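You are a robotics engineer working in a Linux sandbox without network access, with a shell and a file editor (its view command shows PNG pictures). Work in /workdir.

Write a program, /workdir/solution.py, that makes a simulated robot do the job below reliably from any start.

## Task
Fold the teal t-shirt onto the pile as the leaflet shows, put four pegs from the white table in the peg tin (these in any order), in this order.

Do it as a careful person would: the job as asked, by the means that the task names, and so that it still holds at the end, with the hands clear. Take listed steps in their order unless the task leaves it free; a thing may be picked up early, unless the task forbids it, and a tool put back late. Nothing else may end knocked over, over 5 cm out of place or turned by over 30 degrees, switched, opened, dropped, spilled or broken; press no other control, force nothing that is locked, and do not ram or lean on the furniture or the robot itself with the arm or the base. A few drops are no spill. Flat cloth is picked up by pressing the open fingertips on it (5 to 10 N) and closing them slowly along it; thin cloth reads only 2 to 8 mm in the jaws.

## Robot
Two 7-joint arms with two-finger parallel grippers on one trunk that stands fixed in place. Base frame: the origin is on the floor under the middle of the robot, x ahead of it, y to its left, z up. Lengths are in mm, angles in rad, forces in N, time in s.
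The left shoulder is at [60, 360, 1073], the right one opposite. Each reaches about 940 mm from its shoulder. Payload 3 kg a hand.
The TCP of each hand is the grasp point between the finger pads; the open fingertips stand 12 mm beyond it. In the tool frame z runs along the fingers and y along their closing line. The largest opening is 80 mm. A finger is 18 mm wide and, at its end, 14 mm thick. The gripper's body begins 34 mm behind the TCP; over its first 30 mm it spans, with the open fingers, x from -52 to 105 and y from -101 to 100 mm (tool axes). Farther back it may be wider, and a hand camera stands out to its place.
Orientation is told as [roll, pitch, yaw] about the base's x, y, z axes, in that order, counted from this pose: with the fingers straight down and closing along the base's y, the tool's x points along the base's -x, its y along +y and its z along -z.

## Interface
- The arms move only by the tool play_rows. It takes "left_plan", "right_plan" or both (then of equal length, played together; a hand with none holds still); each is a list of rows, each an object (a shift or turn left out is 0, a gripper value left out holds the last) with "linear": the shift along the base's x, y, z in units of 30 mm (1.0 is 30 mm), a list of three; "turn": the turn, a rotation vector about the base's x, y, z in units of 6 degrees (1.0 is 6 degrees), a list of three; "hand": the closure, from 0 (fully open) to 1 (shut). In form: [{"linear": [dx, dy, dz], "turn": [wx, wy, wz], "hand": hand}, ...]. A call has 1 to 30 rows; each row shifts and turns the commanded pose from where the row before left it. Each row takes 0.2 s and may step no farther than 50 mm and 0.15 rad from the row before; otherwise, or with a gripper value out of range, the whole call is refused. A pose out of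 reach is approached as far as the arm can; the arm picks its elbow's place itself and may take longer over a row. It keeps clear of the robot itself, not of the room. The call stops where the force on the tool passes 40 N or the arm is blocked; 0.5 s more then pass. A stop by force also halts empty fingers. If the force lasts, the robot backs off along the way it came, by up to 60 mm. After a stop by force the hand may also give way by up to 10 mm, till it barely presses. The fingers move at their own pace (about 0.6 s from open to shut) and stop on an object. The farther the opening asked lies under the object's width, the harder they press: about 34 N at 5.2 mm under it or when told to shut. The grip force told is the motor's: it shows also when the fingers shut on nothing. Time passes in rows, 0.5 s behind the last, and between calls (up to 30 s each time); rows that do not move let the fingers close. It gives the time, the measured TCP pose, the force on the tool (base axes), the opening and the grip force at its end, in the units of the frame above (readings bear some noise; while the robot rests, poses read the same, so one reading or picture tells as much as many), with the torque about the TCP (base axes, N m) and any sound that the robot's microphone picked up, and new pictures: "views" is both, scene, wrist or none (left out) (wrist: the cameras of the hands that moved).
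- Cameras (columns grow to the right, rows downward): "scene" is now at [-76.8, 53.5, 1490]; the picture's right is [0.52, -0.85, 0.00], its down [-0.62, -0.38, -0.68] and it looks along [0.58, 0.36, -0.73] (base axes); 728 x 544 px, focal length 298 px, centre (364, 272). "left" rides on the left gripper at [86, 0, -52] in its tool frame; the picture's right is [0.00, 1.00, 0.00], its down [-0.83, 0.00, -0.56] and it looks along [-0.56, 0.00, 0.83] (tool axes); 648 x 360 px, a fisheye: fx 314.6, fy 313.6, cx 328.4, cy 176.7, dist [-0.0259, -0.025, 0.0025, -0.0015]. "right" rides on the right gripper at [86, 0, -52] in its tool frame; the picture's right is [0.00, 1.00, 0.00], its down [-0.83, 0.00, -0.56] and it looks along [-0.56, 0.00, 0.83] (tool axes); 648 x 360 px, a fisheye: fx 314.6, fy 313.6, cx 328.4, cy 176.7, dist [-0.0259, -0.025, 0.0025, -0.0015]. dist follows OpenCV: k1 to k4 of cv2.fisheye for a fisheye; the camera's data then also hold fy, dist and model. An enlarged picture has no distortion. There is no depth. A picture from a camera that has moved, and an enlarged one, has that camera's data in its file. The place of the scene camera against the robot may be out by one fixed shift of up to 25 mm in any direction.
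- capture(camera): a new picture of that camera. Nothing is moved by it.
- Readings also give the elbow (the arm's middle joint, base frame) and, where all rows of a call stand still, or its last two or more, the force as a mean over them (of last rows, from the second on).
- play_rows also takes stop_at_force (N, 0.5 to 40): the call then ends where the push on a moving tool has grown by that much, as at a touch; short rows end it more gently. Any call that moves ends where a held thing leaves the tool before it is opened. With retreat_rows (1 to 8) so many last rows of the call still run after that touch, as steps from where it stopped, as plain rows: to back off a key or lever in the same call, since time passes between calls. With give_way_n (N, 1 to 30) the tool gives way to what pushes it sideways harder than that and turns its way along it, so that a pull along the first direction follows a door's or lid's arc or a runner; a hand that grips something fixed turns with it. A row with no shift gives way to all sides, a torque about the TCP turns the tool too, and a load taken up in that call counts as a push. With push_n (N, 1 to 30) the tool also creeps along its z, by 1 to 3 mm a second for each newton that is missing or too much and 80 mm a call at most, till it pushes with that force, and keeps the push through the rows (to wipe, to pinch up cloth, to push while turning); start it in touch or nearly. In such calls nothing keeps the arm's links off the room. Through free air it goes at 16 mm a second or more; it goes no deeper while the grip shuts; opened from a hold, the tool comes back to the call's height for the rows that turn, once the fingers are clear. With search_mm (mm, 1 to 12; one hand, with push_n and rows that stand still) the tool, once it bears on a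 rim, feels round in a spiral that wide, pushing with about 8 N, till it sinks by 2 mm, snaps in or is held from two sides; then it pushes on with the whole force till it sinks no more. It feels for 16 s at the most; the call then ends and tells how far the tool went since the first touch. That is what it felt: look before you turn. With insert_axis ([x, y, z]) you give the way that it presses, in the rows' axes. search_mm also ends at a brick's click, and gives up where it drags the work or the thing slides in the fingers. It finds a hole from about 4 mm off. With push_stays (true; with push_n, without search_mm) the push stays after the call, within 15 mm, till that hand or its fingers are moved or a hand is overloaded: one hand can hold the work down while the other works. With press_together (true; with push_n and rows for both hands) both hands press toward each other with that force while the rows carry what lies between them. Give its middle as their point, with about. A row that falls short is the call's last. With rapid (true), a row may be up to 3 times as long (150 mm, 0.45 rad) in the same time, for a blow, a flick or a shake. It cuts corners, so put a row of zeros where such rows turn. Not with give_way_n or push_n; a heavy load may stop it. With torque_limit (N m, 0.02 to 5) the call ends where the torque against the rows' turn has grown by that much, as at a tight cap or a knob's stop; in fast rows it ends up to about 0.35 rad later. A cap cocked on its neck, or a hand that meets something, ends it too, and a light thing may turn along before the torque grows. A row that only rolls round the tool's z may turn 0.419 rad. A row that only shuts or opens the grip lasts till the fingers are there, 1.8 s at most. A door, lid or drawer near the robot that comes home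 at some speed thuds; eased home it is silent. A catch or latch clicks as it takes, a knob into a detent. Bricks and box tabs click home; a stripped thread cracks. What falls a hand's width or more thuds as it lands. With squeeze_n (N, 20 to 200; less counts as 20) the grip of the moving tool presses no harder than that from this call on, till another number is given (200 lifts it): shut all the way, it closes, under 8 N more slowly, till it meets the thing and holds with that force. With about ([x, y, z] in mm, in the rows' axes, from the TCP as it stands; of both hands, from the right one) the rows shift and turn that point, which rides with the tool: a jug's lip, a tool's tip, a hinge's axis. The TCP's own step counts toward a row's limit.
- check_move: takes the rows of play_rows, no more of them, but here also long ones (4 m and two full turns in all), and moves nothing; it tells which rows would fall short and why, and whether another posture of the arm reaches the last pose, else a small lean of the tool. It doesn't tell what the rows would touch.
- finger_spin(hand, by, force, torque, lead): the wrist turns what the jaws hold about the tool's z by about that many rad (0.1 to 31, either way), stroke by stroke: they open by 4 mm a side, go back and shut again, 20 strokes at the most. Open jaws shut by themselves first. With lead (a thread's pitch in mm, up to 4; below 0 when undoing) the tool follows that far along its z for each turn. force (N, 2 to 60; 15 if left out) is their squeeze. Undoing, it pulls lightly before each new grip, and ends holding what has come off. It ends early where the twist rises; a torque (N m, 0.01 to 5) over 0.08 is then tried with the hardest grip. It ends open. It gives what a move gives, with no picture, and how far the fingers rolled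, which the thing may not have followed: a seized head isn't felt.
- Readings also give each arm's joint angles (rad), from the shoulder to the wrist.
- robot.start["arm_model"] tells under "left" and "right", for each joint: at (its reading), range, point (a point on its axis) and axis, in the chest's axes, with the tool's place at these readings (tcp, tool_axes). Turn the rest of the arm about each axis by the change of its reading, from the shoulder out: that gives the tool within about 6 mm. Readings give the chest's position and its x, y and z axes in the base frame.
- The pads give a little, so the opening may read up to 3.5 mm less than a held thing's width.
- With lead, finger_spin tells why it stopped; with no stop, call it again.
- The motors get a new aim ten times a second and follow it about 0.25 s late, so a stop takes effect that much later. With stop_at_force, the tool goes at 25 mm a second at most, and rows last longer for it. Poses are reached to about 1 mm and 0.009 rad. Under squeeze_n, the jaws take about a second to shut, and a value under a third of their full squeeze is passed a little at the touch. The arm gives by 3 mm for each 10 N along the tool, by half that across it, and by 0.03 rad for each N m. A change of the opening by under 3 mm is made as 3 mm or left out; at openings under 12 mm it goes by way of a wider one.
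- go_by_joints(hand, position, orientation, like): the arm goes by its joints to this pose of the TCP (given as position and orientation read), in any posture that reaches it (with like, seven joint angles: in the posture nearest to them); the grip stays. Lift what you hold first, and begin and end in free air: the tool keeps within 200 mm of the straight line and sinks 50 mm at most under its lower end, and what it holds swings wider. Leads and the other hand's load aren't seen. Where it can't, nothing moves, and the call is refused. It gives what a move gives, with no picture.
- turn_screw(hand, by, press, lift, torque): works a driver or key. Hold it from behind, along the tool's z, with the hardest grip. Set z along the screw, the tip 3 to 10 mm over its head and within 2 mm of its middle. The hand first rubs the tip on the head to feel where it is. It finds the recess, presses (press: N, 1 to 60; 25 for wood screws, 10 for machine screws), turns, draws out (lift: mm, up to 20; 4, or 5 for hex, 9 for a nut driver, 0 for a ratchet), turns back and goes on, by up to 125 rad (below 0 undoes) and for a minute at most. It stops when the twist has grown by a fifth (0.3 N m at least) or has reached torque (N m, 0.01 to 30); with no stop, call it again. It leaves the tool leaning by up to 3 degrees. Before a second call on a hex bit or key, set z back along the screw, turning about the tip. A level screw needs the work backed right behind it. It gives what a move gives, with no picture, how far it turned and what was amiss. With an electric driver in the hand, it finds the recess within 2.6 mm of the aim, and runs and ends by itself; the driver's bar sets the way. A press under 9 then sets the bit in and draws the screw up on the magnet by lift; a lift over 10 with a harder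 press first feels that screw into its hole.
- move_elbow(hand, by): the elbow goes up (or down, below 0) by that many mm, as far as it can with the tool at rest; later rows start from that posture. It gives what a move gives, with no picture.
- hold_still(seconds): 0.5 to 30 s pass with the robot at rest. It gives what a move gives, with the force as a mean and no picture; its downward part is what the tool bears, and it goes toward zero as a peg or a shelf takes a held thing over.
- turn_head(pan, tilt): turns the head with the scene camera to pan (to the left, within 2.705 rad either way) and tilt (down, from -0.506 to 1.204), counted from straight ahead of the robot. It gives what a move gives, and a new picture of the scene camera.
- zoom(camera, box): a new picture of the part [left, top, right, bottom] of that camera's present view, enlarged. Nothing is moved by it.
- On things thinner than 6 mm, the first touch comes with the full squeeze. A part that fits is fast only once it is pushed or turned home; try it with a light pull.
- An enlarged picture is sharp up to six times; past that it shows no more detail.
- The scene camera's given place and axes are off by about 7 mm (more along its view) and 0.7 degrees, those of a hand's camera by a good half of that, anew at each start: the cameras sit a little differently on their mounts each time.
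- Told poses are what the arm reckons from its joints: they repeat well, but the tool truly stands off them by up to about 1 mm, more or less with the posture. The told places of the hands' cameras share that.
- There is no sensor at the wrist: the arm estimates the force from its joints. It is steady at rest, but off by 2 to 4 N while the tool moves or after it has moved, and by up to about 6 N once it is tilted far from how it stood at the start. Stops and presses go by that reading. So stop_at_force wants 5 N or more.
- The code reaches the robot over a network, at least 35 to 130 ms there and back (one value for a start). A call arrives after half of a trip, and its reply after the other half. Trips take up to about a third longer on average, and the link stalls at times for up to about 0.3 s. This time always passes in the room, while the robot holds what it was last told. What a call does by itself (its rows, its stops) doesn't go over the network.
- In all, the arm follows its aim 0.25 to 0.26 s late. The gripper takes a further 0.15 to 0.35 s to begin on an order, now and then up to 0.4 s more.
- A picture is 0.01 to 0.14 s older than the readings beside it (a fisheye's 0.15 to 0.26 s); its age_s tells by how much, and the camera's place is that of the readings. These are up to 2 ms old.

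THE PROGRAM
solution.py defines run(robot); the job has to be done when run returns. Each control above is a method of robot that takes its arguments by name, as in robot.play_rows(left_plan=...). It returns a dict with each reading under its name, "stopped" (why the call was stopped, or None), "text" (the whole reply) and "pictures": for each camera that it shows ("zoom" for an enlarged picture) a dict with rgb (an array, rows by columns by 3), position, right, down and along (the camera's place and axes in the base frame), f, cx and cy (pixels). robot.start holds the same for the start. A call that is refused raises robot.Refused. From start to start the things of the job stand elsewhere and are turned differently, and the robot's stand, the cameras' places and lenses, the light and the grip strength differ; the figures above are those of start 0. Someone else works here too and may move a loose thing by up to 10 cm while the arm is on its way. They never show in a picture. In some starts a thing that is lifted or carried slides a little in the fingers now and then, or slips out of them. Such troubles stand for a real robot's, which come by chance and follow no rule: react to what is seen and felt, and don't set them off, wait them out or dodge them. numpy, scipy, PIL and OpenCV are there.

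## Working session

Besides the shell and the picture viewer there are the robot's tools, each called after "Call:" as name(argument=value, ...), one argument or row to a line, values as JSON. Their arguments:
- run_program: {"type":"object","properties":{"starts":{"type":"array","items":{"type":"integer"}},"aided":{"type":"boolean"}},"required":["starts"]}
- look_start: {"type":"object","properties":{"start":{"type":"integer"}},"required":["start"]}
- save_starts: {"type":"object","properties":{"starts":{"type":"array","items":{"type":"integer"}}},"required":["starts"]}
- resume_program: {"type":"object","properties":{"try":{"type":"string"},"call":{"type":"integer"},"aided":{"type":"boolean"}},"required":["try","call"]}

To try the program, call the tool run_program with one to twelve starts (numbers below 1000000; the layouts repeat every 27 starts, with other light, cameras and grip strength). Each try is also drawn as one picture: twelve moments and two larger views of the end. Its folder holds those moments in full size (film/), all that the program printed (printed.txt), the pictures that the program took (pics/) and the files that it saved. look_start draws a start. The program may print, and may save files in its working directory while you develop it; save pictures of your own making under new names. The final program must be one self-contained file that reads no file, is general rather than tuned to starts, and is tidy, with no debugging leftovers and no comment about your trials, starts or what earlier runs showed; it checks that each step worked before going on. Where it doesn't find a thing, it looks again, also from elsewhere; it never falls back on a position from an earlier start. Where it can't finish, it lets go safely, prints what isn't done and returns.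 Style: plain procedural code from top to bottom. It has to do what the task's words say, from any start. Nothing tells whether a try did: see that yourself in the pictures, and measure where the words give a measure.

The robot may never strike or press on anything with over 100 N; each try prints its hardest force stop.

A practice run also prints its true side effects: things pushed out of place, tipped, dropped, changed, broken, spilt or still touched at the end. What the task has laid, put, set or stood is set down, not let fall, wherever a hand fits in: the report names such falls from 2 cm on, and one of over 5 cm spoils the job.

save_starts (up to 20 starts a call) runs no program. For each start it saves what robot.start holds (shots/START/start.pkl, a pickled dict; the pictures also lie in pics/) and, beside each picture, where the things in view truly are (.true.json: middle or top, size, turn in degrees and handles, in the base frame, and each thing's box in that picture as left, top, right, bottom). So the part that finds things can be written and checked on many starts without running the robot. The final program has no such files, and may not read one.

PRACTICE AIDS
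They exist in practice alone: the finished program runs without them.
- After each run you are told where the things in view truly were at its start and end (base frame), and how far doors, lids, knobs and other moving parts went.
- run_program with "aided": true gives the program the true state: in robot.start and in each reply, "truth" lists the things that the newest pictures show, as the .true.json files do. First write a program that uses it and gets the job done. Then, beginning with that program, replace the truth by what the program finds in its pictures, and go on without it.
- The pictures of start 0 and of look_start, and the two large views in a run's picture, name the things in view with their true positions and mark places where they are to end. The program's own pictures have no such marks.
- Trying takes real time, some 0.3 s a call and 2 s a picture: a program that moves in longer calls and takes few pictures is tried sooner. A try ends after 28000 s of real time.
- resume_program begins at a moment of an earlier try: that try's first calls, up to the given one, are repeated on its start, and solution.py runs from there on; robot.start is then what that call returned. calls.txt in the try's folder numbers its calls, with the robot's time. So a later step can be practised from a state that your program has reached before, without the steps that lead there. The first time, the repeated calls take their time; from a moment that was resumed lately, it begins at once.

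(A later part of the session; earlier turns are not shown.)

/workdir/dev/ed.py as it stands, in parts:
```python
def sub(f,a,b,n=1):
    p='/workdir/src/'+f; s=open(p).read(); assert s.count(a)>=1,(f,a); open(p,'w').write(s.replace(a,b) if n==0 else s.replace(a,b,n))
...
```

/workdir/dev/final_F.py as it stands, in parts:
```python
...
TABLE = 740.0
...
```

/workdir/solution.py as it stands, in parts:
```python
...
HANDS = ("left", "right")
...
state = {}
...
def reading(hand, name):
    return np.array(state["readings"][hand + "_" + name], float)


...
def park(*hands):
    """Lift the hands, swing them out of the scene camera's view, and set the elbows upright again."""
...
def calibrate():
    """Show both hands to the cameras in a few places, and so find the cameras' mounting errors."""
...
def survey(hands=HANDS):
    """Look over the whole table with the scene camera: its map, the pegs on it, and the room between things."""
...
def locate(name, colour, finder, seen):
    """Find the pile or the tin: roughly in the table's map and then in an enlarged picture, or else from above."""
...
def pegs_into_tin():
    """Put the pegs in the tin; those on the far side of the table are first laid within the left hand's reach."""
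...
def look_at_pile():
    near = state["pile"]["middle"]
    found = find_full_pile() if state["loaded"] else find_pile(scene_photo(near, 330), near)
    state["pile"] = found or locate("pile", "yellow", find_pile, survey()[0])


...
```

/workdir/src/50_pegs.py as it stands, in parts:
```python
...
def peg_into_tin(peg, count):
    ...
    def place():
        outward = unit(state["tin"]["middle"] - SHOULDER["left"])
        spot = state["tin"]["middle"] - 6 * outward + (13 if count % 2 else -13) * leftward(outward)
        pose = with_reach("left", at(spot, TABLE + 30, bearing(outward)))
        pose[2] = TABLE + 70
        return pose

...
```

```bash
cd /workdir; for d in runs/065_start*; do echo $d $(tail -1 $d/calls.txt); done; cat runs/067_start109/printed.txt | tail -20
```

```text
runs/065_start109 516 871.7 s go_by_joints
runs/065_start110 397 687.5 s zoom
runs/065_start111 557 949.7 s zoom
runs/065_start113 708 1216.2 s zoom
runs/065_start114 391 678.4 s zoom
runs/065_start116 1107 2012.7 s zoom
runs/065_start117 894 1696.5 s zoom
runs/065_start118 337 558.9 s zoom
runs/065_start119 374 616.4 s zoom
runs/065_start122 328 567.5 s zoom
runs/065_start125 1196 2031.9 s zoom
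runs/065_start127 355 603.8 s zoom
pegs done
```

```bash
cd /workdir/dev; cat > /tmp/e.py <<'EOF'
from ed import *
sub('50_pegs.py', "pose[2] = TABLE + 70", "pose[2] = TABLE + 88")
EOF
cat ed.py; PYTHONPATH=. python3 /tmp/e.py; grep -n "TABLE + 88" ../src/50_pegs.py; python3 final.py /workdir/dev/final_G.py; diff final_F.py final_G.py; cat ../src/mk.sh; tail -60 final_G.py
```

```text
def sub(f,a,b,n=1):
    p='/workdir/src/'+f; s=open(p).read(); assert s.count(a)>=1,(f,a); open(p,'w').write(s.replace(a,b) if n==0 else s.replace(a,b,n))
def fn(f,name,new):
    """replace a top-level function"""
    import re
    p='/workdir/src/'+f; s=open(p).read()
    m=re.search(r'^def %s\(.*?(?=^def |^# ----|\Z)'%name,s,re.S|re.M); assert m,(f,name)
    tail=s[m.end():]; open(p,'w').write(s[:m.start()]+((new.strip('\n')+('\n\n\n' if tail else '\n')) if new else '')+tail)
def add(f,new):
    p='/workdir/src/'+f; s=open(p).read().rstrip('\n'); open(p,'w').write(s+'\n\n\n'+new.strip('\n')+'\n')
76:        pose[2] = TABLE + 88
unused globals {'run'}
distance shadows {'b', 'a'}
with_reach shadows {'a'}
move shadows {'b', 'a'}
straight_hem shadows {'b', 'a'}
1546 lines; longest 140
641c641
<         pose[2] = TABLE + 70
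---
>         pose[2] = TABLE + 88
#!/bin/bash
# builds a development solution.py: all parts + dev hooks + stdin
cd /workdir/src; cat [0-8]*.py 99_dev.py - > /workdir/solution.py; python3 -m py_compile /workdir/solution.py
        park(*HANDS)
        mask = shirt_mask(scene_photo(state["pile"]["middle"], 260, PILE_TOP), PILE_TOP + 12)
        points = MAP[opened(mask, 8) & within(MAP, state["pile"], PILE, -10)]
        state["loaded"] = len(points) > 0
        if not state["loaded"]:
            return
        place = points[np.argmin(np.linalg.norm(points - points.mean(0), axis=1))]
        move({"right": [at(place, 920, easy_yaw("right", place, 0))]})
        if pinch({"right": at(place, PILE_TOP + 16, pose_now("right")[3])}, 40):
            goal = [edge_at(state["hem"][1]) + 190, state["hem"][1] + 50]
            move({"right": [raised("right", 1260), at(goal, 1260), at(goal, 830)]}, step=40)
        let_go("right")
    raise GiveUp("it could not be taken off the pile again")


def shirt_onto_pile():
    """Fold the shirt onto the pile and slide the pile back to its place; a shirt that does not lie true is folded afresh."""
    choose_work_place()
    while not state["loaded"]:
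        way = fold()
        look_at_pile()
        if distance(state["pile"]["middle"], state["home"]["middle"]) > 45:
            state["home"] = state["pile"]
        state["loaded"] = bring_pile(way) and turn_onto_pile(way)
        put_down()
        misfit = misfit_on_pile() if state["loaded"] else np.inf
        if not state["loaded"] or (misfit > (1.0 if has_time(1300) else 1.2) and has_time(300)):
            take_off_pile()
        return_pile()
    if misfit > 1.2:
        raise GiveUp("it does not lie true on the pile")


# ---------------------------------------------------------------- the job

def look_around():
    """Get to know the cameras, the table and the things on it."""
    calibrate()
    seen = survey()[0]
    state["pile"] = state["home"] = locate("pile", "yellow", find_pile, seen)
    state["tin"] = locate("tin", "red", find_tin, seen)


def run(robot):
    state.clear()
    state.update(robot=robot, readings=dict(robot.start), opening=dict.fromkeys(HANDS, 80.0), white={}, steps=[], loaded=False,
                 mounts={camera: np.zeros(6) for camera in ("scene", *HANDS)})
    troubles = (GiveUp, robot.Refused, ValueError, IndexError)  # the last two: a mask that came out empty
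    try:
        look_around()
    except troubles as trouble:
        print("Neither the shirt nor the pegs are done: %s." % trouble)
        return
    for step, name in ((shirt_onto_pile, "The shirt is not folded onto the pile"), (pegs_into_tin, "The pegs are not all in the tin")):
        try:
            step()
        except troubles as trouble:
            print("%s: %s." % (name, trouble))
            put_down()
    park(*HANDS)
```

```bash
cd /workdir; cat dev/final_G.py > solution.py; cat >> solution.py <<'EOF'


_spd = set_peg_down
def set_peg_down(hand, floor, highest):
    print('arrive', hand, np.round(reading(hand, 'position')), np.round(reading(hand, 'ft_force'), 1), 'tin', state['tin']['middle'].round())
    return _spd(hand, floor, highest)
_sj = set_jaws
def set_jaws(hands, opening, **o):
    if opening == 30: print('  release at', np.round(reading(hands[0], 'position')))
    return _sj(hands, opening, **o)
def run(robot):
    state.update(robot=robot,readings=dict(robot.start),opening={h:float(robot.start[h+'_opening']) for h in HANDS},white={},steps=[],loaded=True,mounts={c:np.zeros(6) for c in('scene',*HANDS)})
    calibrate(); seen,pegs=survey(); state['tin']=locate('tin','red',find_tin,seen)
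    state['pile']={'middle':np.array([640.,-340.]),'angle':-10.}; look_at_pile(); state['home']=state['pile']; state['passed_over']=[]
    pegs_into_tin(); park(*HANDS); print('pegs done')
EOF
grep -n "^def set_jaws" solution.py; python3 -m py_compile solution.py
```

```text
175:def set_jaws(hands, opening, **options):
1554:def set_jaws(hands, opening, **o):
```

Call:
resume_program(
  try="065_start109",
  call=270,
)

```text
start 109: the program ran to its end; ended at 612 s after 109 calls; force stops 0; side effects: none; picture: runs/068_start109/film.png
truly, at the start (base frame, mm): teal t-shirt middle [620.0, 13.0, 763.0], its own corners (two of the hem, then the upper outer ends) [[590.0, 12.0, 750.0], [579.0, -6.0, 741.0], [659.0, -44.0, 741.0], [537.0, 77.0, 741.0]], the middle of its top edge [673.0, 47.0, 742.0], 22% lying open; peg middle [526.0, 206.0, 748.0], turned -7.0 degrees; peg tin inside top [945.0, 468.0, 744.0], turned -127.0 degrees; peg middle [642.0, 486.0, 748.0], turned 3.0 degrees; peg middle [484.0, -655.0, 748.0], turned 176.0 degrees; peg middle [587.0, -147.0, 748.0], turned -152.0 degrees; folded yellow t-shirt middle [645.0, -339.0, 771.0], turned -101.0 degrees; folded red t-shirt middle [641.0, -351.0, 750.0], turned -103.0 degrees
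truly, at the end (base frame, mm): teal t-shirt middle [632.0, -345.0, 795.0], its own corners (two of the hem, then the upper outer ends) [[743.0, -320.0, 792.0], [707.0, -390.0, 792.0], [649.0, -288.0, 795.0], [662.0, -400.0, 791.0]], the middle of its top edge [731.0, -359.0, 797.0], 25% lying open; peg middle [945.0, 486.0, 752.0], turned 8.0 degrees; peg tin inside top [945.0, 468.0, 744.0], turned -127.0 degrees; peg middle [952.0, 467.0, 752.0], turned 4.0 degrees; peg middle [946.0, 445.0, 752.0], turned 3.0 degrees; peg middle [950.0, 489.0, 768.0], turned 1.0 degrees
arrive left [946. 457. 828.] [-0.6 -0.9 -2.5] tin [951. 471.]
  release at [947. 457. 775.]
arrive left [944. 482. 828.] [-0.7 -2.5 -0.6] tin [951. 471.]
  release at [945. 483. 775.]
arrive left [948. 456. 828.] [-1.5 -1.8 -1.2] tin [951. 471.]
  release at [948. 458. 788.]
arrive right [ 486. -125.  798.] [ 0.6 -1.1  0.1] tin [952. 471.]
  release at [ 486. -126.  757.]
arrive left [944. 482. 828.] [-2.  -2.7 -0.2] tin [951. 471.]
  release at [945. 482. 775.]
pegs done
```

View /workdir/runs/068_start109/film.png

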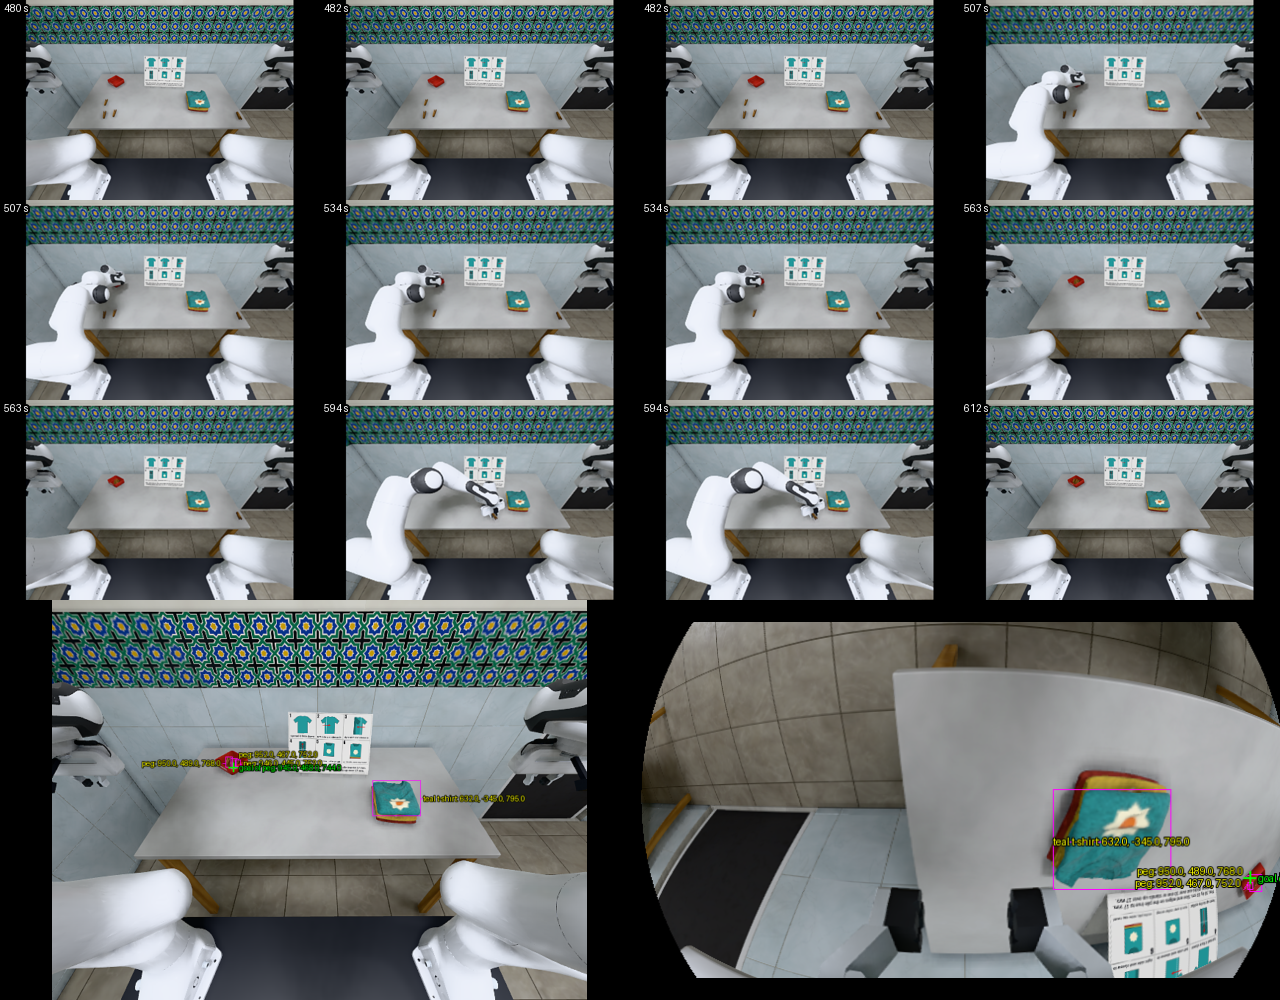

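```bash
cd /workdir; cp dev/final_G.py solution.py; grep -n '"loaded"' solution.py; for f in bring_pile turn_onto_pile; do awk "/^def $f\\(/{p=1;print;next} /^def /{p=0} p" solution.py | grep -n "^def \|return"; awk "/^def $f\\(/{p=1;next} /^def |^# --/{p=0} p" solution.py | grep -v '^$' | tail -1; done; ls runs | grep -c "start145"
```

```text
576:    if state["loaded"] and within(peg["middle"] - 105 * heading(yaw), state["pile"], FULL_PILE, 30):
666:    beside_pile = within(MAP, state["pile"], FULL_PILE, 130 * state["loaded"])
729:    pose = with_reach("right", at(middle - back * way, TABLE + 17, yaw, 20 * state["loaded"] * way, 80), 8)
754:    back, gap = PILE_REACH[side % 180 // 90] + 7 + 5 * state["loaded"], 20 + 10 * state["loaded"]
755:    leans = state["loaded"] or not reaches("right", middle - (back + gap) * heading(direction))
786:    found = find_full_pile() if state["loaded"] else find_pile(scene_photo(near, 330), near)
1490:        state["loaded"] = len(points) > 0
1491:        if not state["loaded"]:
1505:    while not state["loaded"]:
1510:        state["loaded"] = bring_pile(way) and turn_onto_pile(way)
1512:        misfit = misfit_on_pile() if state["loaded"] else np.inf
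1513:        if not state["loaded"] or (misfit > (1.0 if has_time(1300) else 1.2) and has_time(300)):
1:def bring_pile(way):
9:    return slide_pile(place, angle, 15) < 35
    return slide_pile(place, angle, 15) < 35
1:def turn_onto_pile(way):
4:        return {hand: close_pair(end + (along + edges[hand]) * heading(way), TABLE + z, way, lean)[hand] for hand in HANDS}
7:        return {hand: close_pair(on_pile(along - edges[hand] + offset), PILE_TOP + z, state["pile"]["angle"], lean, 17, gap)[hand]
15:        return False
20:        return False
22:        return False
28:    return True
    return True
0
```

```bash
cd /workdir; cp dev/final_G.py solution.py; cat >> solution.py <<'EOF'


import time as _time
_began, _move = _time.time(), move


def move(*arguments, **options):
    if _time.time() - _began > 1740:
        raise RuntimeError("practice limit of real time")
    return _move(*arguments, **options)
EOF
python3 -m py_compile solution.py
```

```text
(no output)
```

Call:
run_program(
  starts=[145],
)

```text
start 145: the program crashed; ended at 690 s after 384 calls; force stops 0; side effects: child tee is still touched; picture: runs/069_start145/film.png
truly, at the start (base frame, mm): teal t-shirt middle [620.0, 14.0, 763.0], its own corners (two of the hem, then the upper outer ends) [[590.0, 12.0, 750.0], [579.0, -6.0, 741.0], [659.0, -44.0, 741.0], [537.0, 77.0, 741.0]], the middle of its top edge [673.0, 47.0, 742.0], 22% lying open; peg middle [498.0, -87.0, 748.0], turned 31.0 degrees; peg tin inside top [807.0, 218.0, 744.0], turned -4.0 degrees; peg middle [480.0, 295.0, 748.0], turned -29.0 degrees; peg middle [655.0, -150.0, 748.0], turned -174.0 degrees; peg middle [669.0, 159.0, 748.0], turned -167.0 degrees; peg tin middle [807.0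, 218.0, 762.0], turned -4.0 degrees; folded yellow t-shirt middle [728.0, -390.0, 771.0], turned -94.0 degrees
truly, at the end (base frame, mm): teal t-shirt middle [629.0, -12.0, 744.0], its own corners (two of the hem, then the upper outer ends) [[794.0, -216.0, 750.0], [503.0, -242.0, 742.0], [396.0, 74.0, 742.0], [700.0, 114.0, 749.0]], the middle of its top edge [629.0, 176.0, 742.0], 88% lying open; peg middle [499.0, 448.0, 748.0], turned -167.0 degrees; peg tin inside top [807.0, 218.0, 744.0], turned -4.0 degrees; peg middle [540.0, 374.0, 748.0], turned -178.0 degrees; peg middle [478.0, 532.0, 748.0], turned -157.0 degrees; peg middle [480.0, 295.0, 748.0], turned -29.0 degrees; folded red t-shirt middle [730.0, -403.0, 750.0], turned -93.0 degrees; folded yellow t-shirt middle [726.0, -400.0, 771.0], turned -93.0 degrees; leaflet middle [1011.0, -32.0, 873.0], turned -91.0 degrees; peg tin middle [807.0, 218.0, 762.0], turned -4.0 degrees
Traceback (most recent call last):
  File "solution.py", line 1542, in run
    step()
    ~~~~^^
  File "solution.py", line 1506, in shirt_onto_pile
    way = fold()
  File "solution.py", line 1380, in fold
    shape = smooth() if spread() else None
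                        ~~~~~~^^
  File "solution.py", line 1177, in spread
    if take_pair(hem, HEM_BITE) and spread_by_hem():
       ~~~~~~~~~^^^^^^^^^^^^^^^
  File "solution.py", line 996, in take_pair
    move({nearer: [raised(nearer, 800), at(goal, 800), at(goal, 775)]}, step=30)
    ~~~~^^^^^^^^^^^^^^^^^^^^^^^^^^^^^^^^^^^^^^^^^^^^^^^^^^^^^^^^^^^^^^^^^^^^^^^^
  File "solution.py", line 1555, in move
    raise RuntimeError("practice limit of real time")
RuntimeError: practice limit of real time
```

```bash
cd /workdir; cp dev/final_G.py solution.py; python3 -m py_compile solution.py && echo compiled; grep -c "practice\|_began\|import time" solution.py; diff dev/final_E.py solution.py; tail -5 solution.py
```

```text
compiled
0
572a573,580
> def peg_yaw(hand, peg):
>     """The yaw along a peg that suits the wrist, or the opposite one if the hand's camera would come down on the full pile."""
>     yaw = easy_yaw(hand, peg["middle"], peg["angle"])
>     if state["loaded"] and within(peg["middle"] - 105 * heading(yaw), state["pile"], FULL_PILE, 30):
>         return easy_yaw(hand, peg["middle"], yaw + 180, 360)
>     return yaw
> 
> 
576,577c584
<         yaw = easy_yaw(hand, peg["middle"], peg["angle"])
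<         move({hand: [raised(hand, 880), at(peg["middle"], 880, yaw, opening=80)]})
---
>         move({hand: [raised(hand, 880), at(peg["middle"], 880, peg_yaw(hand, peg), opening=80)]})
586c593
<     yaw = easy_yaw(hand, peg["middle"], peg["angle"])
---
>     yaw = peg_yaw(hand, peg)
634c641
<         pose[2] = TABLE + 70
---
>         pose[2] = TABLE + 88
658c665,667
<     return free_spot(in_reach("left", MAP) & in_reach("right", MAP), peg["middle"])
---
>     """A spot for a peg that both hands reach, far enough from the full pile for the gripper's body."""
>     beside_pile = within(MAP, state["pile"], FULL_PILE, 130 * state["loaded"])
>     return free_spot(in_reach("left", MAP) & in_reach("right", MAP) & ~beside_pile, peg["middle"])
            step()
        except troubles as trouble:
            print("%s: %s." % (name, trouble))
            put_down()
    park(*HANDS)
```

View /workdir/runs/069_start145/film.png

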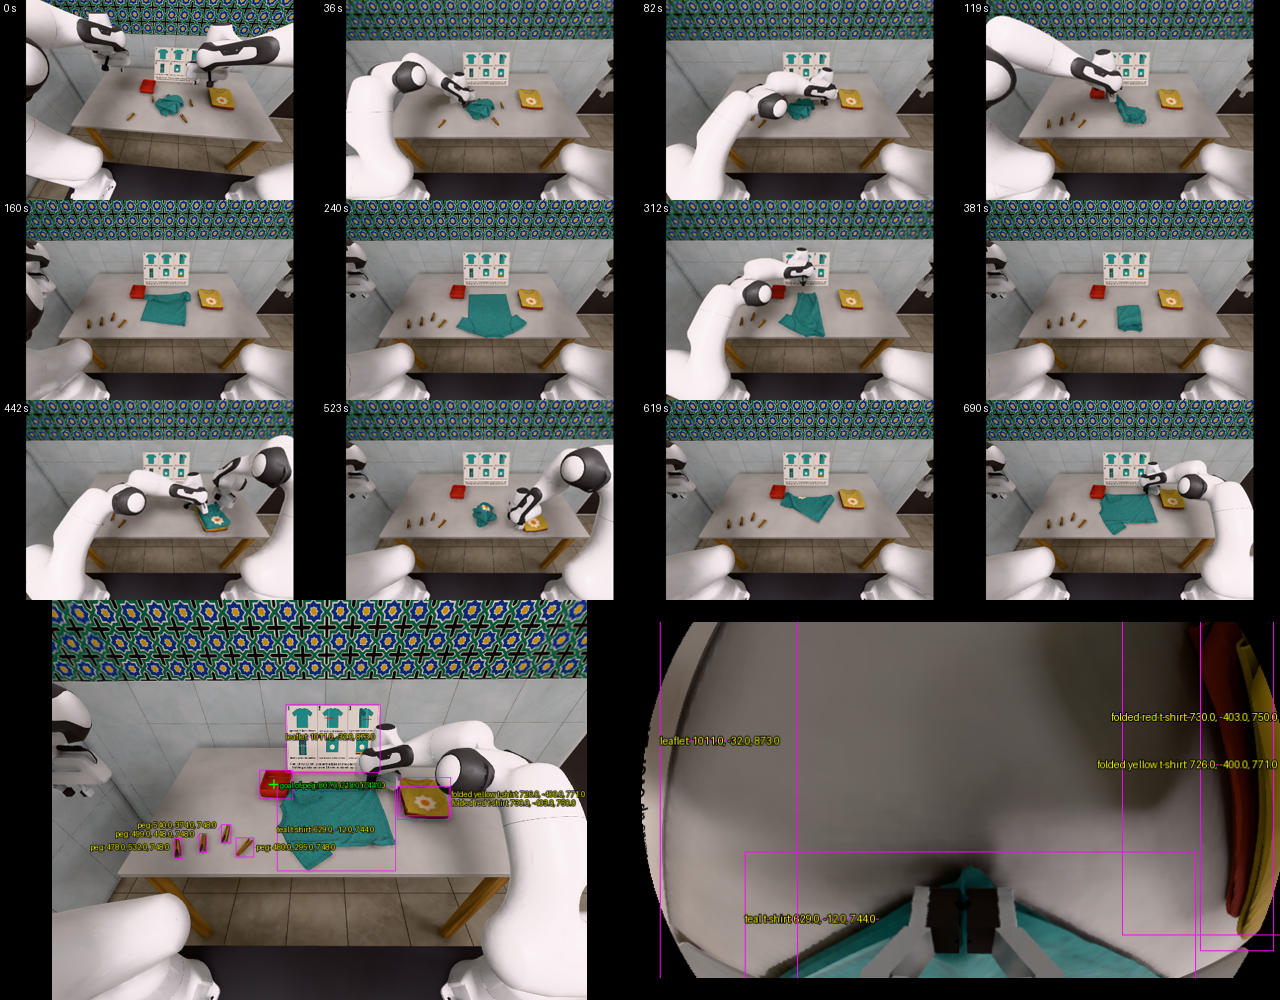

